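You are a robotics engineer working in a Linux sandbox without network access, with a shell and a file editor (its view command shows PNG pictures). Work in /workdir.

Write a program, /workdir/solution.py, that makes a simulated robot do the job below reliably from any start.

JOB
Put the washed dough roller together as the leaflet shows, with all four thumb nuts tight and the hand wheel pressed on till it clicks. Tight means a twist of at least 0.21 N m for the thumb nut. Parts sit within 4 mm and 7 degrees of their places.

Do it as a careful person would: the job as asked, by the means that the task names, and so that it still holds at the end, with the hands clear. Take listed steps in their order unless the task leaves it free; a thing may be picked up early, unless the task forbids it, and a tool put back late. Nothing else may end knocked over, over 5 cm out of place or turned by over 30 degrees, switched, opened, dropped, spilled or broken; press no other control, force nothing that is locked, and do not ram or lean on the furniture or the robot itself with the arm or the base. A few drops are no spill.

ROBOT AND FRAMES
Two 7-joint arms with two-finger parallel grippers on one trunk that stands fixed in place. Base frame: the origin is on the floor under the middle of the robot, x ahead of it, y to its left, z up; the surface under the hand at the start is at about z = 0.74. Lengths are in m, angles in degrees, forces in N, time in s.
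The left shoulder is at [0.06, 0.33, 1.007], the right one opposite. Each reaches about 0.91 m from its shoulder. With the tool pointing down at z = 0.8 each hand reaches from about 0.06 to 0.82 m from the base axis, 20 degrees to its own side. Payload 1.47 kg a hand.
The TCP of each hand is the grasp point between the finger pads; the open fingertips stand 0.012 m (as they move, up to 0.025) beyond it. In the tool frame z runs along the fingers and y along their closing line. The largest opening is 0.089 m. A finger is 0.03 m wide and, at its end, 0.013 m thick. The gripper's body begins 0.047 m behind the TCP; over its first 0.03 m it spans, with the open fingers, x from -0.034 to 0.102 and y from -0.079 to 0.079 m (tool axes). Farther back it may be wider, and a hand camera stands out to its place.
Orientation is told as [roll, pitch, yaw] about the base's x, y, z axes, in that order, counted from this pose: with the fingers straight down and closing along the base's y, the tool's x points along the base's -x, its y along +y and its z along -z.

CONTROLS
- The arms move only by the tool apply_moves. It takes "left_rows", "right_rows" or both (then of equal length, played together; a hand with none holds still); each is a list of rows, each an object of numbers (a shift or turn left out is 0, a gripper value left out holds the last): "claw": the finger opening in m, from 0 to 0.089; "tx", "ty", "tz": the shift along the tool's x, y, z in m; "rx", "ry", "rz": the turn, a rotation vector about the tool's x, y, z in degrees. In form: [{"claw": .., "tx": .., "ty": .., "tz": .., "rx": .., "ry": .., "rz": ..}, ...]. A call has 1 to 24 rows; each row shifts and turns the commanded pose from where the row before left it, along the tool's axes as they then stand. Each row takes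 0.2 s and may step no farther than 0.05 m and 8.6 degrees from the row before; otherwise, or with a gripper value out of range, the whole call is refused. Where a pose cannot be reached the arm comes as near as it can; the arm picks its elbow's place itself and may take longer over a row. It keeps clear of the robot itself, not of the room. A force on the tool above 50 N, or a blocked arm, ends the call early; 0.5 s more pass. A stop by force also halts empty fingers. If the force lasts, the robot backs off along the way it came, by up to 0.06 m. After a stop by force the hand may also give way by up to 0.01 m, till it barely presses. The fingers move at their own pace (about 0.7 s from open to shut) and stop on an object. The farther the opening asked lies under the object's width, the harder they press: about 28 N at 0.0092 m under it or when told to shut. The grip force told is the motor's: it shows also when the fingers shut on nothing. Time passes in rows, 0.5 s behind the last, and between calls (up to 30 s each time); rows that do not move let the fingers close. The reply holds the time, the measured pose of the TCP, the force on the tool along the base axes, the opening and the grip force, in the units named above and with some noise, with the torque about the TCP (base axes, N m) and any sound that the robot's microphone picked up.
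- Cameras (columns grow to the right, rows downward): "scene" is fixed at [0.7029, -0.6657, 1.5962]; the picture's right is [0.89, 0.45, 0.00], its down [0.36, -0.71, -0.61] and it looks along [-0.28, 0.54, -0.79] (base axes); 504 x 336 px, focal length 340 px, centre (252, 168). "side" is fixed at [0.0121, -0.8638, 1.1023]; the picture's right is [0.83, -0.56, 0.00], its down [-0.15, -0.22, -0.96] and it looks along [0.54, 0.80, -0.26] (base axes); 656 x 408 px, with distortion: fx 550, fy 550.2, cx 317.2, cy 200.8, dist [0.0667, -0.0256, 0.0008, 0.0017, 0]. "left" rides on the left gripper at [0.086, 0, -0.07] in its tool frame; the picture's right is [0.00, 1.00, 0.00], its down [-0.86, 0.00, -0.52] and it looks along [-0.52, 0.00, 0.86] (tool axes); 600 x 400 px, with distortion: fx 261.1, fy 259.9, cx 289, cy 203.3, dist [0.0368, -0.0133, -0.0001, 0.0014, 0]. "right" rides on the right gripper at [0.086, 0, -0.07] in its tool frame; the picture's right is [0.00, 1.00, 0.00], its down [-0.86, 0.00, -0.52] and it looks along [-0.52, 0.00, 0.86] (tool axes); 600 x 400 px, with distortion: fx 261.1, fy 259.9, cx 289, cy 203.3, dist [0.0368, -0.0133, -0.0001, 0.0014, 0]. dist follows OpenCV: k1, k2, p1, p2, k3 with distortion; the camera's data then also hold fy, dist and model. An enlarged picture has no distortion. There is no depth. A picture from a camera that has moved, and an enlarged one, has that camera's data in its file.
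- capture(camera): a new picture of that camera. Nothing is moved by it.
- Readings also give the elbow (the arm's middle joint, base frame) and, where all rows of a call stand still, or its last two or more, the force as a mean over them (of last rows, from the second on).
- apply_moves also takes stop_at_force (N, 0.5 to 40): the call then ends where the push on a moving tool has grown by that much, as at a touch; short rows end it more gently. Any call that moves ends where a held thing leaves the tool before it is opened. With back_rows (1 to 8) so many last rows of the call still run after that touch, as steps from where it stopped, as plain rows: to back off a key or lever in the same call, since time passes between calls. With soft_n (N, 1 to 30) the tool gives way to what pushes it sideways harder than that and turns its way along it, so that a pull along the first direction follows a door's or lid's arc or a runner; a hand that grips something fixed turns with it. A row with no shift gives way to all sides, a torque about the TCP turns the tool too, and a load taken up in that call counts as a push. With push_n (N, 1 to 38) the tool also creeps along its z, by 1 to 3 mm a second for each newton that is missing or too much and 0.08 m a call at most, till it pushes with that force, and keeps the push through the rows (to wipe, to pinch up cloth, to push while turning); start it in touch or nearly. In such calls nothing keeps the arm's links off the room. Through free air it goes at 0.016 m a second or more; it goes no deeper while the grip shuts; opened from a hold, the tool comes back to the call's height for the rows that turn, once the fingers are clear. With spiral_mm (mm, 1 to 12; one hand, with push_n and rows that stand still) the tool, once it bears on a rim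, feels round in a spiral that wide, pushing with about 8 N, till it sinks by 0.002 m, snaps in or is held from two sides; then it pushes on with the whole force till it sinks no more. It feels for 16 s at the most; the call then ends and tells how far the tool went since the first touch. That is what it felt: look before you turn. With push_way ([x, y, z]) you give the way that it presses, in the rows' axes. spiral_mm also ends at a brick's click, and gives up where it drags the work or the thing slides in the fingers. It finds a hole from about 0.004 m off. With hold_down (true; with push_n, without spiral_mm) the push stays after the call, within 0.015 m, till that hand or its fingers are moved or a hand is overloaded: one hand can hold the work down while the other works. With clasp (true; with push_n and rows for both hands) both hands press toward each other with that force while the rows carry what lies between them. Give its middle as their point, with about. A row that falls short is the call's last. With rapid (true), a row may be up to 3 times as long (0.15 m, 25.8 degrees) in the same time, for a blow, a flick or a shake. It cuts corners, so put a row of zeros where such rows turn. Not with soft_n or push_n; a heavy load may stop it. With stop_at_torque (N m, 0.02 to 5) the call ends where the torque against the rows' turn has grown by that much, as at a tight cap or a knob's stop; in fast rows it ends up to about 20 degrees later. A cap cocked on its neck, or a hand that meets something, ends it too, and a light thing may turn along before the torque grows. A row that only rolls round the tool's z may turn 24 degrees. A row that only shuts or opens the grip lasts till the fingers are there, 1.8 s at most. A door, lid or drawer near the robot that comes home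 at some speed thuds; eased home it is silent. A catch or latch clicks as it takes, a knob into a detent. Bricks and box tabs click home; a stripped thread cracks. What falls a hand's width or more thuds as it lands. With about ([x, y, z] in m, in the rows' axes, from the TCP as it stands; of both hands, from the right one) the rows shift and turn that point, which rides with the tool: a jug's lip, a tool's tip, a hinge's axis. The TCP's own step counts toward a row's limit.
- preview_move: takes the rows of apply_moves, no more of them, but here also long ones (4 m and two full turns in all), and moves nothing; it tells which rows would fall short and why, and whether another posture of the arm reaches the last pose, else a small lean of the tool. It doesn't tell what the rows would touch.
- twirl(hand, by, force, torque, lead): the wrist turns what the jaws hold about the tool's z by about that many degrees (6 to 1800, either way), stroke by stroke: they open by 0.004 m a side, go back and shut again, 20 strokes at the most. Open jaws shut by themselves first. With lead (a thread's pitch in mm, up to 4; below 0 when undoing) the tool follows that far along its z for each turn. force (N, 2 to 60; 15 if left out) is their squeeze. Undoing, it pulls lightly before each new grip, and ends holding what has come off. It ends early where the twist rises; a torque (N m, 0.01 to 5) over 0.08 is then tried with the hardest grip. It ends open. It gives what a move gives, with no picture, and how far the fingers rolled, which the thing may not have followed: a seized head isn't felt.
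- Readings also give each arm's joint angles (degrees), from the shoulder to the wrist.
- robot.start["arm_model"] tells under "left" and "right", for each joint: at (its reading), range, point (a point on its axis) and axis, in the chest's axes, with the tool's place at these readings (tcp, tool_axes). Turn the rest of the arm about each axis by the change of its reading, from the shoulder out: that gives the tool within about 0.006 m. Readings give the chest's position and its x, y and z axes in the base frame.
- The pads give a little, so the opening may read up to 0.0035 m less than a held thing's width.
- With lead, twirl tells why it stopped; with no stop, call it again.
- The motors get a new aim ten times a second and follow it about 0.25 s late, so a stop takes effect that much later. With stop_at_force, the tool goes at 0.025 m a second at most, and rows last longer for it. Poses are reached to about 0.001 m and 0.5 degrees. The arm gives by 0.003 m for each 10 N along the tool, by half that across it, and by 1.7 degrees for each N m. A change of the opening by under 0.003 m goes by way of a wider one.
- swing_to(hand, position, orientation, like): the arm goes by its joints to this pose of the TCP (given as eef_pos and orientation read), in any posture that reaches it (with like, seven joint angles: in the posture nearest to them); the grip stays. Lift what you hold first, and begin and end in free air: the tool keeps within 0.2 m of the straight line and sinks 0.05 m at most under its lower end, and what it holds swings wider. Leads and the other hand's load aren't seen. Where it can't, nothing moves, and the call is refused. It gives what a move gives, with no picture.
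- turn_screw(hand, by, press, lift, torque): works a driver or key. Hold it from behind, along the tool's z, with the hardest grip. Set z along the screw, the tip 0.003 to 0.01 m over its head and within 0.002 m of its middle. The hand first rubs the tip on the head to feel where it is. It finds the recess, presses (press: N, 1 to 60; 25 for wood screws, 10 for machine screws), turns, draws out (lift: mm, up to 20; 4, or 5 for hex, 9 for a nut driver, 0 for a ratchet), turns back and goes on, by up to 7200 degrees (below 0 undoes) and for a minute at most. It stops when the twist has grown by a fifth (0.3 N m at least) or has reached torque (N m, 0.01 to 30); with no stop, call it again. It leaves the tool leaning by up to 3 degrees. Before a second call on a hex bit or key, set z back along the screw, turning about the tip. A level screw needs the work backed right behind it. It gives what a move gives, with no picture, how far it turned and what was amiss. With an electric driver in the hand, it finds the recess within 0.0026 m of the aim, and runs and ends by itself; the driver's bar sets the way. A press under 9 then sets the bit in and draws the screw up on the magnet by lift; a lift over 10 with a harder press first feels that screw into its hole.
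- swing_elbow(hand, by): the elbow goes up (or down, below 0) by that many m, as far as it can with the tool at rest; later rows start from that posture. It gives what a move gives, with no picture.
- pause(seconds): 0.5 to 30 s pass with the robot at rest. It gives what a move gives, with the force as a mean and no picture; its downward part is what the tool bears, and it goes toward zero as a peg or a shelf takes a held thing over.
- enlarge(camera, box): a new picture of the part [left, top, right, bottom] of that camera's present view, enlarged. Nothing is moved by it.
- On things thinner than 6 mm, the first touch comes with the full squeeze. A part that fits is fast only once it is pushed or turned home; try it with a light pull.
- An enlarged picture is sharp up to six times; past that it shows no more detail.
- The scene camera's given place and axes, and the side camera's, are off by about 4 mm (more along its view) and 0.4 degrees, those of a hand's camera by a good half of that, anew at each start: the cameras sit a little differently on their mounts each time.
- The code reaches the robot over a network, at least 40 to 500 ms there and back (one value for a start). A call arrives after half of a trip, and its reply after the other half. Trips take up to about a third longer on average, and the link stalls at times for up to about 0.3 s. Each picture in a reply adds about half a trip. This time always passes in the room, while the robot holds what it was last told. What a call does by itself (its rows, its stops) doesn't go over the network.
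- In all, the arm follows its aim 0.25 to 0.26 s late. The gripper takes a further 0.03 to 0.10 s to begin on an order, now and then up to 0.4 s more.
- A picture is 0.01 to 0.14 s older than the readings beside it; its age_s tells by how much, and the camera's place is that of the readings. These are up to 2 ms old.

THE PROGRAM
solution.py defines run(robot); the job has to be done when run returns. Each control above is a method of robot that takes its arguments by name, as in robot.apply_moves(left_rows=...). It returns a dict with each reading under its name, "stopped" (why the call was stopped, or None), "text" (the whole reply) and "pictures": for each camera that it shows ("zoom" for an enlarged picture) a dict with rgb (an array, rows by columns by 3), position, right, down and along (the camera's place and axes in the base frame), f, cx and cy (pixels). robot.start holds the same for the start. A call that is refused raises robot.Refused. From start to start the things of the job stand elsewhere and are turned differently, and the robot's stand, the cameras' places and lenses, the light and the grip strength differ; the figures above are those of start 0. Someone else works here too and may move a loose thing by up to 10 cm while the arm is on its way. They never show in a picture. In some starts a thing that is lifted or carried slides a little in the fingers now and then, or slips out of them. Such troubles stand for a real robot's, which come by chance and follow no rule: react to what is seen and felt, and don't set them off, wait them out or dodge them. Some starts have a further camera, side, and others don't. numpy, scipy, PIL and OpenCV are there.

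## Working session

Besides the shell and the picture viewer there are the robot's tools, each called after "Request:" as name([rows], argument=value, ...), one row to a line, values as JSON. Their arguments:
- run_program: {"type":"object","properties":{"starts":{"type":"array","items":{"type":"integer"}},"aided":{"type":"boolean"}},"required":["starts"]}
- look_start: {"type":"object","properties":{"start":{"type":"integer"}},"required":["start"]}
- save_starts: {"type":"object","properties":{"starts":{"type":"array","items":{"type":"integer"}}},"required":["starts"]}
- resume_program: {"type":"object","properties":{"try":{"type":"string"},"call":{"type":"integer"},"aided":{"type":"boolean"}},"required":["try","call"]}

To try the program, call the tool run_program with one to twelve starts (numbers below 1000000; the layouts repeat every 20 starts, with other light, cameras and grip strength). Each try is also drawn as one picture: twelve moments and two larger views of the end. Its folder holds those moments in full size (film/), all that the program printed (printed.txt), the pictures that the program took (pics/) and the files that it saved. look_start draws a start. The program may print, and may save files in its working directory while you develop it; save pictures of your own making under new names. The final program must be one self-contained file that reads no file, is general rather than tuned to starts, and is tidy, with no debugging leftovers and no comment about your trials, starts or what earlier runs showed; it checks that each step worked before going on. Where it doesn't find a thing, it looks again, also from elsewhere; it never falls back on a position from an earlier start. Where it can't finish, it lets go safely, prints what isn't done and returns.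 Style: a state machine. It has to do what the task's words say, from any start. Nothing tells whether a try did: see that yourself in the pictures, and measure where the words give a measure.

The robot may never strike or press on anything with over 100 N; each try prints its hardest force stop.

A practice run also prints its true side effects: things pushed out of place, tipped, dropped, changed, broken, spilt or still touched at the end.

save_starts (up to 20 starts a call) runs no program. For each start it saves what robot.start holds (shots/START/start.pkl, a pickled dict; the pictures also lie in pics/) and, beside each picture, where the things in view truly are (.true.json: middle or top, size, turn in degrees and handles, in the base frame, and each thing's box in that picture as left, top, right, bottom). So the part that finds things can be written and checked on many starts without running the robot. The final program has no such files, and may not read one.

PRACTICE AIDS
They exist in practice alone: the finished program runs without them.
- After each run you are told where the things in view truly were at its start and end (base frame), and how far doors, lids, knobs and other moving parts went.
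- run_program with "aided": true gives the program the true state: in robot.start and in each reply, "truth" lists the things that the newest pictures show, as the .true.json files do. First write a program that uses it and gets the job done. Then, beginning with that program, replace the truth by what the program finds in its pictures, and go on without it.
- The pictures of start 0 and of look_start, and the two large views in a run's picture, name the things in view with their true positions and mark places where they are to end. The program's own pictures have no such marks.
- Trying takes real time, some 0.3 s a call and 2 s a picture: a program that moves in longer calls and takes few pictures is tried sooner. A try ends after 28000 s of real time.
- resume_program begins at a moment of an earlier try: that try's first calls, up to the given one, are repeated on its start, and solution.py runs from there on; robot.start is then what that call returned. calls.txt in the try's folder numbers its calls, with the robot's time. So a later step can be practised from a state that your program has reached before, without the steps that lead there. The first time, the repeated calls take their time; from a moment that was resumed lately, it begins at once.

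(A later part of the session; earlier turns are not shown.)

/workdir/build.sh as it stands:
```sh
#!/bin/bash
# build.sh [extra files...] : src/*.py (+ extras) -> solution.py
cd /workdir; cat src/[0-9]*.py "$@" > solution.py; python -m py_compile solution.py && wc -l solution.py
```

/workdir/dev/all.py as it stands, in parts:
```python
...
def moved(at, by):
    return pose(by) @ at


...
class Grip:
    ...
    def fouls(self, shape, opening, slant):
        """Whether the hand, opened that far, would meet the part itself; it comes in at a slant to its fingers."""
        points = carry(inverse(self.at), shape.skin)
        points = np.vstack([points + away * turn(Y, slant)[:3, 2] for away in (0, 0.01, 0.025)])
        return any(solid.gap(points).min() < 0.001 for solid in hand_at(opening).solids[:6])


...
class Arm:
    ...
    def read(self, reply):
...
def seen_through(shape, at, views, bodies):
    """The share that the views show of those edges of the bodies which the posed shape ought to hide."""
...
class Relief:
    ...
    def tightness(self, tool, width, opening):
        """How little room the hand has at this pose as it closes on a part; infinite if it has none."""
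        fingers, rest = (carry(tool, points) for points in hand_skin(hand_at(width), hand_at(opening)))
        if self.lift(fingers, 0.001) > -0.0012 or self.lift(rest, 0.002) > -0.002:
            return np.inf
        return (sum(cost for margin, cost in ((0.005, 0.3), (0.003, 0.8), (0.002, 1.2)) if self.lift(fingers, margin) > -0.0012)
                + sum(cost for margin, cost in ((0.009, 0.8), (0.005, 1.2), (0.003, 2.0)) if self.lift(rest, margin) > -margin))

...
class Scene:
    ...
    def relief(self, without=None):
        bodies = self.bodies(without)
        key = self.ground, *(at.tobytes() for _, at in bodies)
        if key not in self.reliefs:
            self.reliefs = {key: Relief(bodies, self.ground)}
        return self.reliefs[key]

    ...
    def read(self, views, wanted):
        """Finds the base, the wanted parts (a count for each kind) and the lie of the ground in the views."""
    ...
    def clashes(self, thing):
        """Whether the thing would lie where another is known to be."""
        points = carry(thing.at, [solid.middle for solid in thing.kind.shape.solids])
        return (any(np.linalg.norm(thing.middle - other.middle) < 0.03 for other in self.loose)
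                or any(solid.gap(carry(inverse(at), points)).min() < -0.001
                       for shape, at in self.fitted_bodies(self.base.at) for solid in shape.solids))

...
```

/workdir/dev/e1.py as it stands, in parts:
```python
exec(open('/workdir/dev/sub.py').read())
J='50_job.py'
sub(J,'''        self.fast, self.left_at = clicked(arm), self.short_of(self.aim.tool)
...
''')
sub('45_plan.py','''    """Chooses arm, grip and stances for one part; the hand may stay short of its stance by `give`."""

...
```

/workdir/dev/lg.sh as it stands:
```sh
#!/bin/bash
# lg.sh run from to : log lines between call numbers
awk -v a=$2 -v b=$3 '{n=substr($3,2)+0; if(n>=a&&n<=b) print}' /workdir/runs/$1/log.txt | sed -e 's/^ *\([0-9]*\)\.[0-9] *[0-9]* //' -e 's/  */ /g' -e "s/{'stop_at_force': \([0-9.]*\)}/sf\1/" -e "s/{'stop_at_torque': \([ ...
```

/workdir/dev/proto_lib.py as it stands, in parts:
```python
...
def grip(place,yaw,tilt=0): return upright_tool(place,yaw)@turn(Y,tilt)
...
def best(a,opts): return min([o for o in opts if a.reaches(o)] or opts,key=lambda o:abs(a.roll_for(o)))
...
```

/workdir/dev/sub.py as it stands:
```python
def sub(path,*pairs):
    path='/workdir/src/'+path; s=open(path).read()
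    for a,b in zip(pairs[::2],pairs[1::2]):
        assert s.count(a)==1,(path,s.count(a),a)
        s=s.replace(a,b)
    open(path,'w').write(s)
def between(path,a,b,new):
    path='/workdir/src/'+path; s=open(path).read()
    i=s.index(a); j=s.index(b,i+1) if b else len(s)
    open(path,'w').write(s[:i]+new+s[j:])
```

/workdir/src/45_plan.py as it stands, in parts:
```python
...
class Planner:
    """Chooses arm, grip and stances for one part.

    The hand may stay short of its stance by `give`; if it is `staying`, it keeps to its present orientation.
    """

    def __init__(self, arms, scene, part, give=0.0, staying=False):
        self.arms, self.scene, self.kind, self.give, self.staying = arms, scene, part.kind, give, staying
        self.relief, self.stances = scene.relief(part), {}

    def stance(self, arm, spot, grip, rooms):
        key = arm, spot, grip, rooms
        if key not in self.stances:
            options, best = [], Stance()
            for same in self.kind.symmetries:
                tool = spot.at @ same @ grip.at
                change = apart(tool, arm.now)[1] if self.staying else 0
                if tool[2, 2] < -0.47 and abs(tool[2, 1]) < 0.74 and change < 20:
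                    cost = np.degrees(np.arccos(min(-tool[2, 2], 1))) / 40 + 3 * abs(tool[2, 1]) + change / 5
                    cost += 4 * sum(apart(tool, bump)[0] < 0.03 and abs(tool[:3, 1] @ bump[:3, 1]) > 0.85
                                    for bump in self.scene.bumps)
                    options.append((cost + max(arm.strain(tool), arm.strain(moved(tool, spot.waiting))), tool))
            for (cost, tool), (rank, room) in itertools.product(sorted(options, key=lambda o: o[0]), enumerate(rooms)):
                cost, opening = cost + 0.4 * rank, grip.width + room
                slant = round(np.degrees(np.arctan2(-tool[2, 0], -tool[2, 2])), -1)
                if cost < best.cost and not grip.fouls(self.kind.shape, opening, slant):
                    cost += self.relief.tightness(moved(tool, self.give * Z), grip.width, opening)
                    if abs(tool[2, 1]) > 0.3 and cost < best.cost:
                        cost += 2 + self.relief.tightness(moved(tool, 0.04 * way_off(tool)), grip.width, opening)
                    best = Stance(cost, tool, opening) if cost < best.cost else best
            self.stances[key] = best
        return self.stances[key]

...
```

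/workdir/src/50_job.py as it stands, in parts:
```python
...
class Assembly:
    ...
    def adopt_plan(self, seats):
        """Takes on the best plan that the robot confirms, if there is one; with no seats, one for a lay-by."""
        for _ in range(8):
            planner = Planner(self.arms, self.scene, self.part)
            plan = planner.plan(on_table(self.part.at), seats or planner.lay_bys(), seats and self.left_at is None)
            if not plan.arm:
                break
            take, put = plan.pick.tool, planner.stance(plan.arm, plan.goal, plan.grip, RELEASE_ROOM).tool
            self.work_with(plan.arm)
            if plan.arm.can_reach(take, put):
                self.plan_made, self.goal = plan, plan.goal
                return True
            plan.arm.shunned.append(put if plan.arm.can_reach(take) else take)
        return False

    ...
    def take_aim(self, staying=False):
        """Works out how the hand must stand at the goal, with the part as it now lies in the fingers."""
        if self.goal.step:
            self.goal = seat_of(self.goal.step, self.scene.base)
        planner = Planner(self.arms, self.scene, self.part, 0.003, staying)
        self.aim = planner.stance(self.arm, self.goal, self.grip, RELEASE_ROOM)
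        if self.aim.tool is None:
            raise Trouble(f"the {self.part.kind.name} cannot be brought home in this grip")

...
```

```bash
cd /workdir && W=190 dev/lg.sh 029_start230 363 373; W=190 dev/lg.sh 029_start230 402 411;  W=190 dev/lg.sh 029_start230 440 452
```

```text
#363 plan left cost 1.7 grip p[63. 22.4 37.4] z[0. -0.2 -1. ] w0.006 open 0.024 pick 0.2 goal [0. -54. 64.5] 0.3s
#363 PICK feed table
#364 l swing p[613.2 306.5 841.2] o(0. 9.9 -174.9) F[0.1 0.1 0. ] w36.3 
#365 l 1r p[613.3 306.5 841.2] o(0. 9.9 -174.9) F[0.2 -0.1 0.2] w23.7 
#366 fit pick feed table v[94] sup 0.67 n 138 d[0.2 -0. 0.3] r[-0.5 0.1 0.4] 
#366 fit pick feed table v[94] sup 0.67 n 138 d[0. 0. 0.] r[-0.1 0. 0. ] 
#367 l 8r sf5 p[614.4 306.2 795. ] o(0.5 9.4 -174.9) F[-0.1 0.1 -0.5] w23.7 
#368 l 6r sf5 p[613.7 305.2 785.6] o(0.5 9.9 -174.3) F[0.1 0. -0.3] w23.7 
#369 l 1r p[613.6 305.2 786.7] o(0.5 9.9 -174.4) F[-0. 0.1 -0.2] w5.9 
#370 l 6r p[613.4 305.9 812.4] o(0.9 9.8 -174.3) F[-0.1 0. -0.8] w5.9 
#370 CARRY feed table
#370 TROUBLE carry Trouble('the feed table cannot be brought home in this grip')
#370 SET_DOWN feed table
#370 TROUBLE set_down Trouble('the feed table cannot be brought home in this grip')
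#370 RECOVER feed table
#371 l 21r sf3 p[614.5 306.2 786.6] o(0.8 9.9 -174.3) F[0.4 -0.3 1.4] w5.9 STOP
#372 l 1r p[614.3 306.2 786.6] o(0.8 9.9 -174.3) F[0.1 0. -0.2] w18.0 
#373 l 18r p[614.1 303.6 1008.7] o(0.8 9.9 -174.3) F[-0.2 -0. -0.1] w18.0 
#373 SURVEY feed table
#402 plan left cost 1.7 grip p[63. 22.4 37.4] z[0. -0.2 -1. ] w0.006 open 0.024 pick 0.2 goal [0. -54. 64.5] 0.1s
#402 PICK feed table
#403 l swing p[616. 304.3 842.7] o(-0.2 9.5 -174.1) F[0.4 0.2 0.7] w88.8 
#404 l 1r p[615.4 305.5 842.3] o(-0.2 9.5 -174.1) F[-0. -0. -0.1] w23.6 
#405 fit pick feed table v[107, 105, 106] sup 0.62 n 491 d[-0.1 0.1 0. ] r[-0.3 -0. -0. ] 
#405 fit pick feed table v[107] sup 0.66 n 138 d[-0.4 0.2 -0.4] r[-0.9 0.1 0.2] 
#406 l 8r sf5 p[615.6 304.5 795.7] o(-0.2 9.5 -174.1) F[0.1 -0.5 -0.3] w23.6 
#407 l 6r sf5 p[615.6 306.2 785.9] o(0.4 9.5 -174. ) F[0.2 -0.1 0.2] w23.6 
#408 l 1r p[615.6 306.4 785.9] o(0.3 9.5 -174.5) F[0.1 -0.1 -0.3] w5.8 
#409 l 6r p[614.6 306. 811.5] o(0.3 9.5 -174.5) F[-0.3 -0.2 -0.8] w5.8 
#409 CARRY feed table
#409 TROUBLE carry Trouble('the feed table cannot be brought home in this grip')
#409 SET_DOWN feed table
#409 TROUBLE set_down Trouble('the feed table cannot be brought home in this grip')
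#409 RECOVER feed table
#410 l 20r sf3 p[614.9 305. 786.3] o(0.3 9.5 -174.5) F[0. -1.1 -0.2] w5.8 STOP
#411 l 1r p[615.2 306. 786.1] o(0.3 9.5 -174.5) F[0. -0.3 -0.1] w18.0 
#440 plan left cost 1.7 grip p[63. 22.4 37.4] z[0. -0.2 -1. ] w0.006 open 0.024 pick 0.3 goal [0. -54. 64.5] 0.1s
#440 PICK feed table
#441 l swing p[614.4 303.6 843. ] o(-0.3 9.5 -174.4) F[0.1 0.6 1.1] w88.7 
#442 l 1r p[614.6 304. 842.8] o(-0.3 9.6 -174.4) F[-0.1 0. -0. ] w23.6 
#443 fit pick feed table v[120, 118, 119] sup 0.63 n 491 d[-0.1 0.1 0.1] r[-0.2 0. 0. ] 
#443 fit pick feed table v[120] sup 0.67 n 138 d[-0.5 0.1 -0.4] r[-0.8 0.3 0.1] 
#444 l 8r sf5 p[614.4 303.9 795.2] o(0.2 9.6 -174.4) F[-0.1 0. -0.1] w23.6 
#445 l 6r sf5 p[615.7 304.6 786.3] o(-0.1 9.7 -174. ) F[-0.3 0.1 0.4] w23.6 
#446 l 3r p[615.5 304.6 787.7] o(-0.1 9.7 -174. ) F[0.2 0.2 -0.2] w23.6 
#447 l 1r p[615.5 304.7 787.6] o(-0.1 9.7 -174.5) F[0. 0.1 0.1] w5.9 
#448 l 6r p[615.3 304.8 812.7] o(-0.2 9.7 -174.5) F[0.1 0.2 -0.5] w5.9 
#448 CARRY feed table
#449 l 3r p[615.4 306. 830.3] o(-0.2 9.7 -174.5) F[-0. -0.2 -0.6] w5.9 
#450 l swing p[592.1 254.2 849.6] o(-0.1 9.5 -175.7) F[0.3 -0.4 -1.8] w5.9 
#451 l 6r p[591. 254.6 965.6] o(-0.1 9.7 -175.7) F[-0.4 -0.1 -0.5] w5.9 
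#452 l swing p[501.4 54.2 965.7] o(0. 9.9 179.8) F[-0.2 -0.1 -0.7] w5.9 
```

```bash
cd /workdir && cat > /tmp/e.py <<'E'
exec(open('/workdir/dev/sub.py').read())
sub('45_plan.py', '''    The hand may stay short of its stance by `give`; if it is `staying`, it keeps to its present orientation.
    """

    def __init__(self, arms, scene, part, give=0.0, staying=False):
        self.arms, self.scene, self.kind, self.give, self.staying = arms, scene, part.kind, give, staying
''', '''    A part that is `held` already is allowed less room; a hand that is `staying` keeps to its present orientation.
    """

    def __init__(self, arms, scene, part, held=False, staying=False):
        self.arms, self.scene, self.kind, self.held, self.staying = arms, scene, part.kind, held, staying
''', '''                if cost < best.cost and not grip.fouls(self.kind.shape, opening, slant):
                    cost += self.relief.tightness(moved(tool, self.give * Z), grip.width, opening)
''', '''                if cost < best.cost and grip.fouls(self.kind.shape, opening, slant):
                    cost += 3 if self.held else np.inf
                if cost < best.cost:
                    cost += self.relief.tightness(moved(tool, 0.003 * self.held * Z), grip.width, opening)
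''')
sub('50_job.py', "Planner(self.arms, self.scene, self.part, 0.003, staying)", "Planner(self.arms, self.scene, self.part, held=True, staying=staying)",
"""            planner = Planner(self.arms, self.scene, self.part)
            spots =""", """            planner = Planner(self.arms, self.scene, self.part, held=True)
            spots =""")
E
python3 /tmp/e.py; grep -n "give" src/*.py dev/t_*.py | head; ls runs | cut -c1-3 | uniq -c | tr '\n' ' '; for d in runs/0{15,16,17,18,19,20,21,22,25,27}_*; do [ -f $d/printed.txt ] && grep -H "left the fingers" $d/printed.txt | sed 's/printed.txt//' | cut -c1-150; done; cat dev/slides.py | head -30
```

```text
src/20_arm.py:42:        """The tool's pose at these joint angles, and the twist that each joint gives it there."""
src/30_camera.py:63:        given = pose(picture["position"], left @ right) @ inverse(CAMERA_MOUNT)
src/30_camera.py:64:        camera.offsets.append(twist_between(given, camera.arm.now))
src/30_camera.py:65:        self.tool = nudge(given, np.median(camera.offsets, axis=0))
src/40_scene.py:110:        """The table's front edge: where the dark floor gives way to the light top."""
src/45_plan.py:85:        """The best way to bring the part to a goal in one grip; `goals` gives the cost that follows each."""
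      1 002       1 003       1 004       1 005       1 006       1 007       3 008      10 009       1 010       1 011       1 012       1 013       1 014       1 015       1 016       2 017       4 018       1 019       4 020       6 021       6 022       6 023       6 024       2 025       4 026       8 027       8 028       6 029 runs/018_start4/:Trouble in trying to take the part: the top bar has left the fingers
runs/021_start27/:Trouble in trying to bring it before its seat: the feed table has left the fingers
runs/021_start27/:Trouble in trying to bring it before its seat: the feed table has left the fingers
runs/027_start200/:Trouble in trying to take the part: the top bar has left the fingers
runs/027_start201/:Trouble in trying to bring it before its seat: the side frame has left the fingers
runs/027_start201/:Trouble in trying to bring it before its seat: the feed table has left the fingers
runs/027_start202/:Trouble in trying to slide it in: the side frame has left the fingers
runs/027_start202/:Trouble in trying to take the part: the thumb nut has left the fingers
runs/027_start202/:Trouble in trying to bring it before its seat: the thumb nut has left the fingers
runs/027_start204/:Trouble in trying to bring it before its seat: the side frame has left the fingers
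runs/027_start204/:Trouble in trying to bring it before its seat: the side frame has left the fingers
runs/027_start204/:Trouble in trying to bring it before its seat: the feed table has left the fingers
import sys,re,numpy as np
for run in sys.argv[1:]:
    st=None; out=[]; rows=[]
    for l in open(f'/workdir/runs/{run}/log.txt'):
        m=re.match(r'\s*([\d.]+)\s+(\d+) #(\d+) ([A-Z_]{4,}) (.*)',l)
        if m and m[4]!='TROUBLE': st=m[4]
        m=re.search(r'#(\d+)\s+fit measure (.*) v\[(\d+)\] sup ([\d.]+) n \d+ d\[([^]]*)\] r\[([^]]*)\]',l)
        if m and m[2]!='base' and st in('CARRY','INSERT'): rows.append((m[1],m[2],float(m[4]),np.array(m[5].split(),float),np.array(m[6].split(),float),st))
    for n in dict.fromkeys(r[0] for r in rows):
        rs=[r for r in rows if r[0]==n]; b=max(rs[1:] or rs,key=lambda r:r[2]); h=b if b[2]>1.2*rs[0][2]+.03 else rs[0]
        if np.linalg.norm(h[3])>1.8 or np.linalg.norm(h[4])>3: out.append(f"#{n} {h[5][0]} {h[1]} {h[2]} d{h[3]} r{h[4]}")
    print(run,*out,sep='\n   ')
```

```bash
cd /workdir && cat dev/t_why.py dev/t_replan.py dev/t_mc.py
```

```text
"""t_why.py RUN surveyIndex kindprefix : which grips can pick"""
import sys; a=sys.argv; sys.argv=a[:1]
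exec(open('/workdir/dev/t_replan.py').read())
r,s,e=scene_at(a[1],int(a[2]))
part=min([t for t in s.loose if t.kind.name.startswith(a[3])],key=lambda t:np.linalg.norm(t.middle-s.base.middle))
pl=Planner(ARMS,s,part); o=on_table(part.at); print(part.middle, 'lift', pl.relief.lift(carry(part.at,part.kind.shape.points)))
for name,gs in (('usual',part.kind.grips),('spare',part.kind.spare_grips)):
    ok=[(g,arm,pl.stance(arm,o,g,PICK_ROOM)) for g in gs for arm in ARMS]; ok=[x for x in ok if x[2].cost<np.inf]
    print(name,len(gs),len(ok))
    for g,arm,st in sorted(ok,key=lambda x:x[2].cost+x[0].cost)[:8]: print('  ',arm.side,g.width,g.at[:3,3]*1000,g.at[:3,2],'%.1f %.1f'%(g.cost,st.cost))
sp=pl.lay_bys(); print(len(sp),'laybys',collections.Counter(tuple(np.abs(x.at[2,:3]).round().tolist()+[np.sign(x.at[2,2].round())]) for x in sp))
goals=dict.fromkeys([seat_of(st,s.base) for st in LEAFLET if st not in s.fitted and st.kind is part.kind],0.0)
for k in range(3):
    goals={**goals,**{x:3+pl.direct(x,goals).cost for x in sp}}
    d={}
    for x in sp: d.setdefault(tuple(np.abs(x.at[2,:3]).round().tolist()+[float(np.sign(x.at[2,2].round()))]),[]).append(goals[x])
    print({k:(round(min(v),1),int(np.isfinite(v).sum())) for k,v in d.items()})
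print([ (g.at[:3,3]*1000,g.at[:3,2],[g.fouls(part.kind.shape,g.width+.011,sl) for sl in (-45,0,45)]) for g in part.kind.grips if g.cost>=ROUGH])
"""t_replan.py RUN surveyIndex kindprefix : planner on a recorded scene"""
__name__='x'; exec(open('/workdir/dev/t_mc.py').read())
def scene_at(run,k):
    r=Rec(run); e=[e for e in r.events if e[0]=='survey'][k]; g=[e for e in r.events if e[0]=='ground'][k]; l=[e for e in r.events if e[0]=='loose'][k]
    s=Scene(); s.ground.heights[:]=cv2.imdecode(np.frombuffer(g[1],np.uint8),-1).view(np.int16); s.front=g[2]
    s.base=Thing(BASE,e[4]); s.fitted=[LEAFLET[i] for i in e[5]]; s.loose=[Thing(KINDS[n],a,x) for n,a,x in l[1]]
    return r,s,e
if len(sys.argv)>3:
    r,s,e=scene_at(sys.argv[1],int(sys.argv[2]))
    part=min([t for t in s.loose if t.kind.name.startswith(sys.argv[3])],key=lambda t:np.linalg.norm(t.middle-s.base.middle))
    t0=time.time(); pl=Planner(ARMS,s,part); p=pl.plan(on_table(part.at),[seat_of(st,s.base) for st in LEAFLET if st not in s.fitted and st.kind is part.kind])
    print(part.middle,part.at[:3,:3].round(2).tolist(),describe(p),p.arm and (p.arm.side,p.grip.width,p.grip.at[:3,3],p.pick.tool[:3,2],p.pick.cost),'%.1f s'%(time.time()-t0))
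    im=relief_image(s.relief(),2); v=min([r.view(i) for i in e[2]],key=lambda v:np.linalg.norm(v.project(part.middle[None])[0]-v.size/2))
    sheet([np.ascontiguousarray(im[::-1,::-1].transpose(1,0,2)),overlay(v,s.bodies())],2)
"""Monte-Carlo of the planner: t_mc.py mode n [kinds]; mode: open (every rest, open table) | near (against the base) | on (on the assembly)"""
exec(open('/workdir/dev/rec.py').read())
def scene_of(run,k=0):
    r=Rec(run); g=[e for e in r.events if e[0]=='ground'][k]; s=Scene()
    s.ground.heights[:]=cv2.imdecode(np.frombuffer(g[1],np.uint8),-1).view(np.int16); s.front=g[2]
    f=[f for f in r.fits('measure') if f.kind is BASE][0]; s.base=Thing(BASE,f.start); return s
ARMS=list(load(SURVEY_FILES[0])[0].values())
def describe(p): return 'NONE' if not p.arm else f"{p.cost:.0f}{'s' if p.grip.cost>=ROUGH else ''}{'' if p.goal.step else 'R'}"
if __name__=='__main__':
    mode,n=sys.argv[1],int(sys.argv[2]); rng=np.random.default_rng(1)
    scenes=[scene_of(r) for r in ('022_start48','022_start32','022_start33','022_start34','022_start35','022_start36')]
    for kind in dict.fromkeys(st.kind for st in LEAFLET):
        if sys.argv[3:] and kind.name not in sys.argv[3:]: continue
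        out=[]; t0=time.time(); i=[st.kind for st in LEAFLET].index(kind); cnt=sum(st.kind is kind for st in LEAFLET)
        rests=kind.rests+([turn(Y,62)] if kind is WHEEL else [])
        for k in range(n):
            s=scenes[k%6]; j=i+rng.integers(cnt); s.fitted=LEAFLET[:j]; s.loose=[]; rel=s.relief()
            rest=rests[k%len(rests)] if mode=='open' else rests[0] if rng.random()<.4 and kind is not FRAME else rests[1 if kind is FRAME else rng.integers(min(len(rests),3))]
            low=Relief([(Shape([BASE.shape.solids[0]]),s.base.at)],s.ground)
            for _ in range(5000):
                T=turn(Z,rng.uniform(0,360))@rest; c=s.base.at[:3,3]+np.r_[rng.uniform(-.3,.3,2),0]
                at=moved(T,c-carry(T,kind.shape.middle)); at=(rel if mode=='on' else s.ground).rested(kind.shape,at); P=carry(at,kind.shape.points)
                if P[:,0].min()<s.front or s.ground.lift(P*(1,1,0)+(0,0,TABLE))>.012: continue
                if mode=='open' and rel.lift(P,.03)<.012 and P[:,0].max()<.75: break
                if mode=='on' and P[:,2].min()>TABLE+.011 and (np.abs(carry(inverse(s.base.at),c)[:2])<(.1,.07)).all(): break
                if mode=='near' and low.lift(P)<.001 and np.min(BASE.shape.solids[0].gap(carry(inverse(s.base.at),P*(1,1,0)+(0,0,TABLE+.006))))<.015 and all(min(so.gap(carry(inverse(a),P)).min() for so in sh.solids)>0 for sh,a in s.bodies()): break
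            part=Thing(kind,at); s.loose=[part]
            pl=Planner(ARMS,s,part); p=pl.plan(on_table(at),[seat_of(st,s.base) for st in LEAFLET[j:] if st.kind is kind])
            w=np.linalg.norm(pl.relief.way_out(kind.shape,at))
            out.append(f"{[r is rest for r in rests].index(True)}:{describe(p)}{'>%.0f'%(w*1000) if w else ''}")
        print(f"{kind.name} ({len(kind.spare_grips)}) {(time.time()-t0)/n:.0f}s",*out,flush=True)
```

```bash
cd /workdir && (timeout 560 python3 dev/t_mc.py near 18 "thumb nut" "top block" > /tmp/a.txt 2>&1 &) ; timeout 560 python3 dev/t_mc.py near 18 "top bar" "gap block" "hand wheel" "feed table"; cat /tmp/a.txt
```

```text
gap block (2880) 2s 1:10R 2:16R 0:7R 0:13R 0:8R 0:4 0:8R 0:8R 0:13sR 0:7R 0:8 0:3 1:10R 0:8R 0:6 1:10R 0:8R 0:7R
feed table (2640) 1s 0:2 0:2 0:2 0:2 2:26sR 2:31sR 0:2 0:2 0:2 0:2 0:3 0:2 2:27sR 0:2 0:2>8 2:27sR>16 0:2 0:2
top bar (1680) 1s 0:3>16 0:13sR>8 2:28sR 0:12sR>8 2:12sR 0:1 2:12sR 0:0>8 2:13sR 0:13sR>8 0:14sR 2:13sR 0:13sR 0:12sR 1:25sR 0:0 0:1>8 0:13sR
hand wheel (480) 5s 1:3 0:NONE 0:2 1:14sR>24 1:14sR>16 0:NONE>8 2:NONE 0:6R 0:6R 2:19sR>8 0:12sR>8 2:14sR 0:6R 1:14sR>16 1:4>8 2:18sR>16 0:7R 2:18sR
top block (3120) 2s 1:9R 2:15R 0:2 0:12sR 0:4 0:3 0:5 0:12sR>16 0:12sR 0:4 0:12sR>8 0:12sR>8 1:9R 0:3 0:11R 1:11R 0:14sR>8 0:4
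thumb nut (960) 3s 0:NONE>16 0:12sR>16 0:14sR 0:3>8 2:14sR 0:13sR>8 0:6 1:17sR 1:17sR 0:3 0:3 0:4 2:NONE>8 0:4>8 0:4 1:NONE>16 1:31sR>8 0:3
```

```bash
cd /workdir
./build.sh dev/shim.py && python3 -c "import ast;ast.parse(open('solution.py').read())"
```

```text
2350 solution.py
```

Request:
run_program(starts=[248,249,250,251,252,253,254,255,256,257])

```text
start 248: the program ran to its end; ended at 1473 s after 661 calls; force stops 0; side effects: none; picture: runs/030_start248/film.png
truly, at the start (base frame, m): roller base middle [0.469, 0.095, 0.821], turned -131.0 degrees; steel roller middle [0.331, 0.399, 0.769], turned 180.0 degrees; wooden roller middle [0.406, 0.41, 0.769], turned 180.0 degrees; side frame middle [0.51, -0.09, 0.81], turned -90.0 degrees; gap block middle [0.28, -0.221, 0.757], turned -100.0 degrees; top block middle [0.625, -0.129, 0.753], turned -168.0 degrees; top bar middle [0.565, 0.485, 0.761], turned -180.0 degrees; feed table middle [0.485, 0.491, 0.762], turned -90.0 degrees; side frame middle [0.51, -0.16, 0.81], turned -90.0 degrees; gap block middle [0.396, -0.208, 0.765], turned 104.0 degrees; top block middle [0.544, -0.198, 0.762], turned -87.0 degrees; top bar middle [0.565, 0.335, 0.761], turned -180.0 degrees; feed table middle [0.485, 0.329, 0.762], turned -90.0 degrees; hand wheel middle [0.51, -0.262, 0.775], turned 178.0 degrees; thumb nut middle [0.674, -0.142, 0.747], turned 90.0 degrees; thumb nut middle [0.299, -0.039, 0.747], turned -5.0 degrees
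truly, at the end (base frame, m): roller base middle [0.469, 0.095, 0.821], turned -131.0 degrees; steel roller middle [0.464, 0.088, 0.794], turned 139.0 degrees; wooden roller middle [0.471, 0.095, 0.841], turned 139.0 degrees; side frame middle [0.413, 0.031, 0.815], turned -131.0 degrees; gap block middle [0.526, 0.16, 0.818], turned -131.0 degrees; top block middle [0.414, 0.031, 0.862], turned 49.0 degrees; top bar middle [0.525, 0.159, 0.882], turned 49.0 degrees; feed table middle [0.43, 0.131, 0.817], turned -131.0 degrees; side frame middle [0.526, 0.159, 0.815], turned -131.0 degrees; gap block middle [0.414, 0.031, 0.818], turned 49.0 degrees; top block middle [0.526, 0.159, 0.862], turned -131.0 degrees; top bar middle [0.414, 0.031, 0.882], turned 49.0 degrees; feed table middle [0.509, 0.059, 0.817], turned -131.0 degrees; hand wheel middle [0.388, 0.002, 0.794], turned -41.0 degrees; thumb nut middle [0.498, 0.183, 0.894], turned 15.0 degrees; thumb nut middle [0.386, 0.055, 0.894], turned -5.0 degrees
Trouble in trying to put the part on the table: the gap block has left the fingers
Trouble in trying to bring it before its seat: the feed table cannot be brought home in this grip
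The dough roller is put together.
sim 1473 s, real 2623 s, cpu 59 s, 661 calls, 267 MB

start 249: the program ran to its end; ended at 1516 s after 700 calls; force stops 0; side effects: none; picture: runs/030_start249/film.png
truly, at the start (base frame, m): roller base middle [0.414, 0.099, 0.821], turned 90.0 degrees; steel roller middle [0.333, 0.408, 0.769], turned 174.0 degrees; wooden roller middle [0.409, 0.41, 0.769], turned 174.0 degrees; side frame middle [0.51, -0.09, 0.81], turned -90.0 degrees; gap block middle [0.311, -0.298, 0.765], turned 165.0 degrees; top block middle [0.389, -0.173, 0.762], turned -25.0 degrees; top bar middle [0.576, 0.468, 0.761], turned 174.0 degrees; feed table middle [0.497, 0.482, 0.762], turned -96.0 degrees; side frame middle [0.51, -0.16, 0.81], turned -90.0 degrees; gap block middle [0.367, -0.293, 0.765], turned 130.0 degrees; top block middle [0.293, -0.371, 0.753], turned 70.0 degrees; top bar middle [0.559, 0.318, 0.761], turned 174.0 degrees; feed table middle [0.575, 0.103, 0.753], turned 112.0 degrees; hand wheel middle [0.511, -0.262, 0.775], turned 178.0 degrees; thumb nut middle [0.425, -0.362, 0.747], turned 71.0 degrees; thumb nut middle [0.659, -0.122, 0.747], turned 149.0 degrees
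truly, at the end (base frame, m): roller base middle [0.414, 0.099, 0.821], turned 90.0 degrees; steel roller middle [0.414, 0.091, 0.794], turned -180.0 degrees; wooden roller middle [0.413, 0.098, 0.841], turned 1.0 degrees; side frame middle [0.413, 0.185, 0.815], turned -90.0 degrees; gap block middle [0.413, 0.186, 0.818], turned 90.0 degrees; top block middle [0.415, 0.013, 0.862], turned -90.0 degrees; top bar middle [0.414, 0.014, 0.882], turned 90.0 degrees; feed table middle [0.361, 0.098, 0.817], turned -90.0 degrees; side frame middle [0.415, 0.014, 0.815], turned -90.0 degrees; gap block middle [0.414, 0.013, 0.818], turned 90.0 degrees; top block middle [0.414, 0.184, 0.862], turned 90.0 degrees; top bar middle [0.414, 0.185, 0.882], turned 90.0 degrees; feed table middle [0.467, 0.1, 0.817], turned 90.0 degrees; hand wheel middle [0.415, -0.024, 0.794], turned 1.0 degrees; thumb nut middle [0.45, 0.185, 0.894], turned 167.0 degrees; thumb nut middle [0.378, 0.014, 0.894], turned 85.0 degrees
Trouble in trying to take the part: the fingers did not close on the feed table as they should
Trouble in trying to bring it before its seat: the top block has left the fingers
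Trouble in trying to take the part: the fingers met something on their way to the top block
The dough roller is put together.
sim 1516 s, real 2725 s, cpu 59 s, 700 calls, 273 MB

start 250: the program ran to its end; ended at 1478 s after 793 calls; force stops 0; side effects: none; picture: runs/030_start250/film.png
truly, at the start (base frame, m): roller base middle [0.576, -0.01, 0.821], turned -91.0 degrees; steel roller middle [0.482, 0.302, 0.769], turned -175.0 degrees; wooden roller middle [0.556, 0.319, 0.769], turned -175.0 degrees; side frame middle [0.66, -0.19, 0.81], turned -90.0 degrees; gap block middle [0.77, -0.053, 0.756], turned -115.0 degrees; top block middle [0.671, -0.417, 0.762], turned 76.0 degrees; top bar middle [0.708, 0.407, 0.761], turned -175.0 degrees; feed table middle [0.606, 0.474, 0.762], turned -177.0 degrees; side frame middle [0.66, -0.26, 0.81], turned -90.0 degrees; gap block middle [0.572, -0.46, 0.754], turned 111.0 degrees; top block middle [0.563, -0.188, 0.762], turned -55.0 degrees; top bar middle [0.721, 0.258, 0.761], turned -175.0 degrees; feed table middle [0.642, 0.245, 0.762], turned -85.0 degrees; hand wheel middle [0.661, -0.362, 0.775], turned 178.0 degrees; thumb nut middle [0.441, -0.197, 0.749], turned -155.0 degrees; thumb nut middle [0.471, -0.394, 0.756], turned -104.0 degrees
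truly, at the end (base frame, m): roller base middle [0.576, -0.01, 0.821], turned -91.0 degrees; steel roller middle [0.576, -0.019, 0.794], turned 179.0 degrees; wooden roller middle [0.577, -0.009, 0.841], turned 179.0 degrees; side frame middle [0.576, -0.095, 0.815], turned -91.0 degrees; gap block middle [0.575, -0.095, 0.818], turned -91.0 degrees; top block middle [0.578, 0.076, 0.862], turned 90.0 degrees; top bar middle [0.575, -0.095, 0.882], turned 89.0 degrees; feed table middle [0.63, -0.01, 0.817], turned 89.0 degrees; side frame middle [0.577, 0.075, 0.815], turned -90.0 degrees; gap block middle [0.577, 0.076, 0.818], turned -91.0 degrees; top block middle [0.576, -0.095, 0.862], turned 89.0 degrees; top bar middle [0.577, 0.076, 0.882], turned -91.0 degrees; feed table middle [0.522, -0.009, 0.817], turned -90.0 degrees; hand wheel middle [0.574, -0.134, 0.794], turned 1.0 degrees; thumb nut middle [0.611, -0.095, 0.894], turned -153.0 degrees; thumb nut middle [0.613, 0.075, 0.894], turned -35.0 degrees
Trouble in trying to bring it before its seat: the side frame has left the fingers
Trouble in trying to see that the part sits right: the side frame is not in its seat
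Trouble in trying to bring it before its seat: the side frame has left the fingers
Trouble in trying to bring it before its seat: the thumb nut has left the fingers
The dough roller is put together.
sim 1478 s, real 2684 s, cpu 129 s, 793 calls, 288 MB

start 251: the program ran to its end; ended at 1120 s after 591 calls; force stops 0; side effects: none; picture: runs/030_start251/film.png
truly, at the start (base frame, m): roller base middle [0.508, -0.039, 0.821], turned -174.0 degrees; steel roller middle [0.381, 0.3, 0.769], turned -180.0 degrees; wooden roller middle [0.456, 0.31, 0.769], turned -180.0 degrees; side frame middle [0.555, -0.177, 0.81], turned -91.0 degrees; gap block middle [0.523, -0.462, 0.756], turned -42.0 degrees; top block middle [0.587, -0.424, 0.758], turned -140.0 degrees; top bar middle [0.615, 0.385, 0.761], turned -180.0 degrees; feed table middle [0.712, 0.39, 0.753], turned 79.0 degrees; side frame middle [0.554, -0.247, 0.81], turned -91.0 degrees; gap block middle [0.363, -0.461, 0.756], turned 109.0 degrees; top block middle [0.665, -0.29, 0.753], turned -169.0 degrees; top bar middle [0.615, 0.235, 0.761], turned -180.0 degrees; feed table middle [0.535, 0.229, 0.762], turned -90.0 degrees; hand wheel middle [0.552, -0.349, 0.775], turned 177.0 degrees; thumb nut middle [0.449, -0.221, 0.756], turned 102.0 degrees; thumb nut middle [0.388, -0.159, 0.756], turned 6.0 degrees
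truly, at the end (base frame, m): roller base middle [0.508, -0.039, 0.821], turned -174.0 degrees; steel roller middle [0.498, -0.041, 0.794], turned 96.0 degrees; wooden roller middle [0.507, -0.038, 0.841], turned -84.0 degrees; side frame middle [0.423, -0.048, 0.815], turned 6.0 degrees; gap block middle [0.423, -0.048, 0.818], turned 6.0 degrees; top block middle [0.592, -0.03, 0.862], turned 6.0 degrees; top bar middle [0.593, -0.03, 0.882], turned 6.0 degrees; feed table middle [0.502, 0.014, 0.817], turned 6.0 degrees; side frame middle [0.592, -0.03, 0.815], turned 6.0 degrees; gap block middle [0.593, -0.03, 0.818], turned -174.0 degrees; top block middle [0.423, -0.048, 0.862], turned 6.0 degrees; top bar middle [0.423, -0.048, 0.882], turned -174.0 degrees; feed table middle [0.513, -0.093, 0.817], turned -174.0 degrees; hand wheel middle [0.384, -0.052, 0.794], turned -83.0 degrees; thumb nut middle [0.427, -0.084, 0.894], turned 56.0 degrees; thumb nut middle [0.419, -0.012, 0.894], turned 41.0 degrees
Trouble in trying to slide it in: it is not clear how the hand wheel lies in the fingers
The dough roller is put together.
sim 1120 s, real 2144 s, cpu 41 s, 591 calls, 259 MB

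start 252: the program ran to its end; ended at 1120 s after 597 calls; force stops 0; side effects: none; picture: runs/030_start252/film.png
truly, at the start (base frame, m): roller base middle [0.528, 0.113, 0.821], turned -156.0 degrees; steel roller middle [0.381, 0.4, 0.769], turned -180.0 degrees; wooden roller middle [0.456, 0.41, 0.769], turned -180.0 degrees; side frame middle [0.56, -0.09, 0.81], turned -90.0 degrees; gap block middle [0.342, 0.058, 0.756], turned -37.0 degrees; top block middle [0.415, -0.285, 0.762], turned 176.0 degrees; top bar middle [0.615, 0.485, 0.761], turned -180.0 degrees; feed table middle [0.765, 0.479, 0.753], turned 30.0 degrees; side frame middle [0.56, -0.16, 0.81], turned -90.0 degrees; gap block middle [0.647, -0.047, 0.757], turned 151.0 degrees; top block middle [0.321, -0.241, 0.753], turned 132.0 degrees; top bar middle [0.615, 0.335, 0.761], turned -180.0 degrees; feed table middle [0.535, 0.329, 0.762], turned -90.0 degrees; hand wheel middle [0.561, -0.262, 0.775], turned 178.0 degrees; thumb nut middle [0.384, -0.029, 0.747], turned -166.0 degrees; thumb nut middle [0.34, -0.359, 0.747], turned -108.0 degrees
truly, at the end (base frame, m): roller base middle [0.528, 0.113, 0.821], turned -156.0 degrees; steel roller middle [0.52, 0.11, 0.794], turned 114.0 degrees; wooden roller middle [0.529, 0.113, 0.841], turned 114.0 degrees; side frame middle [0.45, 0.079, 0.815], turned -156.0 degrees; gap block middle [0.451, 0.08, 0.818], turned 24.0 degrees; top block middle [0.607, 0.148, 0.862], turned -156.0 degrees; top bar middle [0.605, 0.147, 0.882], turned 24.0 degrees; feed table middle [0.55, 0.064, 0.817], turned 24.0 degrees; side frame middle [0.606, 0.148, 0.815], turned -156.0 degrees; gap block middle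 [0.607, 0.149, 0.818], turned 24.0 degrees; top block middle [0.451, 0.079, 0.862], turned -156.0 degrees; top bar middle [0.45, 0.078, 0.882], turned 24.0 degrees; feed table middle [0.507, 0.162, 0.817], turned -156.0 degrees; hand wheel middle [0.415, 0.064, 0.794], turned -65.0 degrees; thumb nut middle [0.62, 0.115, 0.894], turned -120.0 degrees; thumb nut middle [0.591, 0.181, 0.894], turned -88.0 degrees
The dough roller is put together.
sim 1120 s, real 2057 s, cpu 44 s, 597 calls, 226 MB

start 253: the program ran to its end; ended at 1152 s after 613 calls; force stops 0; side effects: none; picture: runs/030_start253/film.png
truly, at the start (base frame, m): roller base middle [0.375, 0.045, 0.821], turned -13.0 degrees; steel roller middle [0.331, 0.3, 0.769], turned -180.0 degrees; wooden roller middle [0.406, 0.31, 0.769], turned -180.0 degrees; side frame middle [0.51, -0.19, 0.81], turned -90.0 degrees; gap block middle [0.536, 0.109, 0.756], turned -64.0 degrees; top block middle [0.443, -0.332, 0.762], turned 178.0 degrees; top bar middle [0.565, 0.385, 0.761], turned -180.0 degrees; feed table middle [0.485, 0.391, 0.762], turned -90.0 degrees; side frame middle [0.51, -0.26, 0.81], turned -90.0 degrees; gap block middle [0.38, -0.299, 0.765], turned -176.0 degrees; top block middle [0.617, -0.463, 0.753], turned 81.0 degrees; top bar middle [0.565, 0.235, 0.761], turned -180.0 degrees; feed table middle [0.485, 0.229, 0.762], turned -90.0 degrees; hand wheel middle [0.511, -0.362, 0.775], turned 178.0 degrees; thumb nut middle [0.455, -0.129, 0.747], turned 6.0 degrees; thumb nut middle [0.556, -0.088, 0.747], turned -51.0 degrees
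truly, at the end (base frame, m): roller base middle [0.375, 0.045, 0.821], turned -13.0 degrees; steel roller middle [0.384, 0.043, 0.794], turned -103.0 degrees; wooden roller middle [0.374, 0.046, 0.841], turned -103.0 degrees; side frame middle [0.292, 0.064, 0.815], turned -12.0 degrees; gap block middle [0.291, 0.064, 0.818], turned -12.0 degrees; top block middle [0.292, 0.065, 0.862], turned 168.0 degrees; top bar middle [0.458, 0.027, 0.882], turned -12.0 degrees; feed table middle [0.387, 0.097, 0.817], turned 168.0 degrees; side frame middle [0.457, 0.026, 0.815], turned -13.0 degrees; gap block middle [0.456, 0.026, 0.818], turned 167.0 degrees; top block middle [0.457, 0.026, 0.862], turned 167.0 degrees; top bar middle [0.291, 0.064, 0.882], turned 167.0 degrees; feed table middle [0.362, -0.008, 0.817], turned 167.0 degrees; hand wheel middle [0.495, 0.018, 0.794], turned -122.0 degrees; thumb nut middle [0.466, 0.062, 0.894], turned 36.0 degrees; thumb nut middle [0.45, -0.009, 0.894], turned -60.0 degrees
Trouble in trying to take the part: the thumb nut is no longer there
The dough roller is put together.
sim 1152 s, real 2103 s, cpu 44 s, 613 calls, 252 MB

start 254: the program ran to its end; ended at 1233 s after 661 calls; force stops 0; side effects: none; picture: runs/030_start254/film.png
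truly, at the start (base frame, m): roller base middle [0.489, 0.131, 0.821], turned -2.0 degrees; steel roller middle [0.431, 0.45, 0.769], turned -180.0 degrees; wooden roller middle [0.506, 0.46, 0.769], turned -180.0 degrees; side frame middle [0.61, -0.04, 0.81], turned -90.0 degrees; gap block middle [0.509, -0.135, 0.765], turned -23.0 degrees; top block middle [0.583, 0.017, 0.753], turned 117.0 degrees; top bar middle [0.665, 0.535, 0.761], turned -180.0 degrees; feed table middle [0.585, 0.541, 0.762], turned -90.0 degrees; side frame middle [0.61, -0.11, 0.81], turned -90.0 degrees; gap block middle [0.659, 0.039, 0.756], turned 114.0 degrees; top block middle [0.382, -0.206, 0.754], turned 54.0 degrees; top bar middle [0.665, 0.385, 0.761], turned -180.0 degrees; feed table middle [0.684, 0.193, 0.753], turned -87.0 degrees; hand wheel middle [0.611, -0.212, 0.775], turned 178.0 degrees; thumb nut middle [0.391, -0.117, 0.749], turned 111.0 degrees; thumb nut middle [0.711, 0.011, 0.747], turned 95.0 degrees
truly, at the end (base frame, m): roller base middle [0.489, 0.131, 0.821], turned -2.0 degrees; steel roller middle [0.48, 0.131, 0.794], turned 88.0 degrees; wooden roller middle [0.489, 0.13, 0.841], turned 88.0 degrees; side frame middle [0.403, 0.133, 0.815], turned -2.0 degrees; gap block middle [0.574, 0.128, 0.818], turned -2.0 degrees; top block middle [0.403, 0.133, 0.862], turned 178.0 degrees; top bar middle [0.574, 0.128, 0.882], turned -2.0 degrees; feed table middle [0.487, 0.076, 0.817], turned 178.0 degrees; side frame middle [0.574, 0.128, 0.815], turned 178.0 degrees; gap block middle [0.404, 0.134, 0.818], turned -2.0 degrees; top block middle [0.573, 0.128, 0.862], turned -2.0 degrees; top bar middle [0.403, 0.133, 0.882], turned -2.0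 degrees; feed table middle [0.49, 0.185, 0.817], turned 178.0 degrees; hand wheel middle [0.365, 0.136, 0.794], turned -92.0 degrees; thumb nut middle [0.405, 0.17, 0.894], turned 120.0 degrees; thumb nut middle [0.575, 0.164, 0.894], turned 72.0 degrees
Trouble in trying to take the part: the fingers did not close on the top bar as they should
The dough roller is put together.
sim 1233 s, real 2180 s, cpu 43 s, 661 calls, 244 MB

start 255: the program ran to its end; ended at 1176 s after 557 calls; force stops 0; side effects: none; picture: runs/030_start255/film.png
truly, at the start (base frame, m): roller base middle [0.383, 0.183, 0.821], turned -157.0 degrees; steel roller middle [0.334, 0.467, 0.769], turned 178.0 degrees; wooden roller middle [0.409, 0.475, 0.769], turned 178.0 degrees; side frame middle [0.51, -0.04, 0.81], turned -90.0 degrees; gap block middle [0.411, -0.273, 0.765], turned -10.0 degrees; top block middle [0.453, -0.176, 0.762], turned 171.0 degrees; top bar middle [0.571, 0.544, 0.761], turned 178.0 degrees; feed table middle [0.499, 0.568, 0.762], turned -106.0 degrees; side frame middle [0.51, -0.11, 0.81], turned -90.0 degrees; gap block middle [0.405, -0.059, 0.765], turned -74.0 degrees; top block middle [0.284, -0.224, 0.754], turned -96.0 degrees; top bar middle [0.566, 0.395, 0.761], turned 178.0 degrees; feed table middle [0.485, 0.391, 0.762], turned -92.0 degrees; hand wheel middle [0.511, -0.212, 0.775], turned 178.0 degrees; thumb nut middle [0.652, -0.204, 0.747], turned -48.0 degrees; thumb nut middle [0.3, -0.319, 0.747], turned -38.0 degrees
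truly, at the end (base frame, m): roller base middle [0.383, 0.183, 0.821], turned -157.0 degrees; steel roller middle [0.374, 0.18, 0.794], turned 113.0 degrees; wooden roller middle [0.384, 0.183, 0.841], turned 113.0 degrees; side frame middle [0.304, 0.15, 0.815], turned -157.0 degrees; gap block middle [0.461, 0.216, 0.818], turned 23.0 degrees; top block middle [0.304, 0.149, 0.862], turned -157.0 degrees; top bar middle [0.461, 0.215, 0.882], turned 23.0 degrees; feed table middle [0.362, 0.233, 0.817], turned -157.0 degrees; side frame middle [0.461, 0.216, 0.815], turned -157.0 degrees; gap block middle [0.305, 0.151, 0.818], turned 23.0 degrees; top block middle [0.462, 0.216, 0.862], turned -157.0 degrees; top bar middle [0.305, 0.149, 0.882], turned 23.0 degrees; feed table middle [0.403, 0.132, 0.817], turned -157.0 degrees; hand wheel middle [0.268, 0.135, 0.794], turned -67.0 degrees; thumb nut middle [0.29, 0.183, 0.894], turned 27.0 degrees; thumb nut middle [0.447, 0.249, 0.894], turned 1.0 degrees
The dough roller is put together.
sim 1176 s, real 2126 s, cpu 36 s, 557 calls, 220 MB

start 256: the program ran to its end; ended at 1075 s after 559 calls; force stops 0; side effects: none; picture: runs/030_start256/film.png
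truly, at the start (base frame, m): roller base middle [0.458, 0.179, 0.821], turned 178.0 degrees; steel roller middle [0.381, 0.449, 0.769], turned 180.0 degrees; wooden roller middle [0.456, 0.46, 0.769], turned 180.0 degrees; side frame middle [0.56, -0.04, 0.81], turned -90.0 degrees; gap block middle [0.358, 0.011, 0.758], turned 60.0 degrees; top block middle [0.608, 0.024, 0.753], turned -17.0 degrees; top bar middle [0.615, 0.535, 0.761], turned -180.0 degrees; feed table middle [0.535, 0.541, 0.762], turned -90.0 degrees; side frame middle [0.56, -0.11, 0.81], turned -90.0 degrees; gap block middle [0.422, -0.304, 0.756], turned -122.0 degrees; top block middle [0.454, -0.098, 0.762], turned -138.0 degrees; top bar middle [0.615, 0.385, 0.761], turned -180.0 degrees; feed table middle [0.546, 0.337, 0.762], turned 90.0 degrees; hand wheel middle [0.56, -0.212, 0.775], turned 178.0 degrees; thumb nut middle [0.348, -0.312, 0.747], turned 98.0 degrees; thumb nut middle [0.496, -0.263, 0.756], turned 89.0 degrees
truly, at the end (base frame, m): roller base middle [0.458, 0.179, 0.821], turned 178.0 degrees; steel roller middle [0.449, 0.18, 0.794], turned 88.0 degrees; wooden roller middle [0.458, 0.179, 0.841], turned 88.0 degrees; side frame middle [0.373, 0.183, 0.815], turned -2.0 degrees; gap block middle [0.373, 0.183, 0.818], turned -2.0 degrees; top block middle [0.373, 0.183, 0.862], turned -2.0 degrees; top bar middle [0.543, 0.176, 0.882], turned -2.0 degrees; feed table middle [0.461, 0.233, 0.817], turned 178.0 degrees; side frame middle [0.543, 0.177, 0.815], turned 178.0 degrees; gap block middle [0.543, 0.177, 0.818], turned 178.0 degrees; top block middle [0.543, 0.177, 0.862], turned 178.0 degrees; top bar middle [0.373, 0.181, 0.882], turned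 -2.0 degrees; feed table middle [0.457, 0.125, 0.817], turned -2.0 degrees; hand wheel middle [0.334, 0.184, 0.794], turned 87.0 degrees; thumb nut middle [0.544, 0.213, 0.894], turned 163.0 degrees; thumb nut middle [0.542, 0.141, 0.894], turned 100.0 degrees
The dough roller is put together.
sim 1075 s, real 1955 s, cpu 40 s, 559 calls, 233 MB

start 257: the program ran to its end; ended at 1424 s after 651 calls; force stops 0; side effects: none; picture: runs/030_start257/film.png
truly, at the start (base frame, m): roller base middle [0.465, 0.037, 0.821], turned -76.0 degrees; steel roller middle [0.432, 0.358, 0.769], turned -173.0 degrees; wooden roller middle [0.505, 0.377, 0.769], turned -173.0 degrees; side frame middle [0.61, -0.14, 0.81], turned -90.0 degrees; gap block middle [0.658, -0.037, 0.756], turned -88.0 degrees; top block middle [0.477, -0.218, 0.762], turned -166.0 degrees; top bar middle [0.654, 0.471, 0.761], turned -173.0 degrees; feed table middle [0.574, 0.467, 0.762], turned -83.0 degrees; side frame middle [0.61, -0.21, 0.81], turned -90.0 degrees; gap block middle [0.606, 0.034, 0.756], turned -47.0 degrees; top block middle [0.411, -0.32, 0.762], turned -57.0 degrees; top bar middle [0.672, 0.322, 0.761], turned -173.0 degrees; feed table middle [0.593, 0.306, 0.762], turned -83.0 degrees; hand wheel middle [0.611, -0.312, 0.775], turned 178.0 degrees; thumb nut middle [0.445, -0.384, 0.749], turned -136.0 degrees; thumb nut middle [0.551, -0.406, 0.747], turned 141.0 degrees
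truly, at the end (base frame, m): roller base middle [0.465, 0.037, 0.821], turned -76.0 degrees; steel roller middle [0.467, 0.029, 0.794], turned -166.0 degrees; wooden roller middle [0.465, 0.038, 0.841], turned -166.0 degrees; side frame middle [0.486, -0.045, 0.815], turned -76.0 degrees; gap block middle [0.444, 0.121, 0.818], turned -76.0 degrees; top block middle [0.486, -0.045, 0.862], turned 104.0 degrees; top bar middle [0.486, -0.045, 0.882], turned 104.0 degrees; feed table middle [0.518, 0.051, 0.817], turned -76.0 degrees; side frame middle [0.444, 0.12, 0.815], turned -76.0 degrees; gap block middle [0.485, -0.045, 0.818], turned -76.0 degrees; top block middle [0.445, 0.12, 0.862], turned -76.0 degrees; top bar middle [0.445, 0.119, 0.882], turned -76.0 degrees; feed table middle [0.413, 0.024, 0.817], turned -76.0 degrees; hand wheel middle [0.495, -0.082, 0.794], turned 14.0 degrees; thumb nut middle [0.45, -0.054, 0.894], turned 178.0 degrees; thumb nut middle [0.409, 0.111, 0.894], turned -94.0 degrees
Trouble in trying to take the part: the thumb nut is no longer there
Trouble in trying to choose the next part and look at it closely: the thumb nut is not where it was seen
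Trouble in trying to choose the next part and look at it closely: the thumb nut is not where it was seen
Trouble in trying to choose the next part and look at it closely: there is no good look at the thumb nut
The dough roller is put together.
sim 1424 s, real 2525 s, cpu 56 s, 651 calls, 252 MB
```

```bash
cd /workdir; ls runs/030_start248; for s in 248 249 251 253 254 257; do grep -n "TROUBLE" runs/030_start$s/log.txt | cut -c1-160; done
```

```text
calls.txt
film
film.png
log.txt
pics
printed.txt
rec.pkl
solution.py
191:  321.8   465 #147 TROUBLE set_down Dropped('the gap block has left the fingers')
291:  493.9   701 #231 TROUBLE carry Trouble('the feed table cannot be brought home in this grip')
225:  364.2   534 #171 TROUBLE pick Trouble('the fingers did not close on the feed table as they should')
370:  579.2   820 #282 TROUBLE carry Dropped('the top block has left the fingers')
436:  683.7   967 #340 TROUBLE pick Trouble('the fingers met something on their way to the top block')
707: 1001.7  1894 #522 TROUBLE insert Trouble('it is not clear how the hand wheel lies in the fingers')
543:  702.4  1168 #400 TROUBLE pick Trouble('the thumb nut is no longer there')
473:  578.8   879 #347 TROUBLE pick Trouble('the fingers did not close on the top bar as they should')
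642: 1040.1  1775 #477 TROUBLE pick Trouble('the thumb nut is no longer there')
666: 1096.3  1840 #505 TROUBLE choose Trouble('the thumb nut is not where it was seen')
688: 1147.1  1907 #531 TROUBLE choose Trouble('the thumb nut is not where it was seen')
706: 1196.1  1983 #553 TROUBLE choose Trouble('there is no good look at the thumb nut')
```

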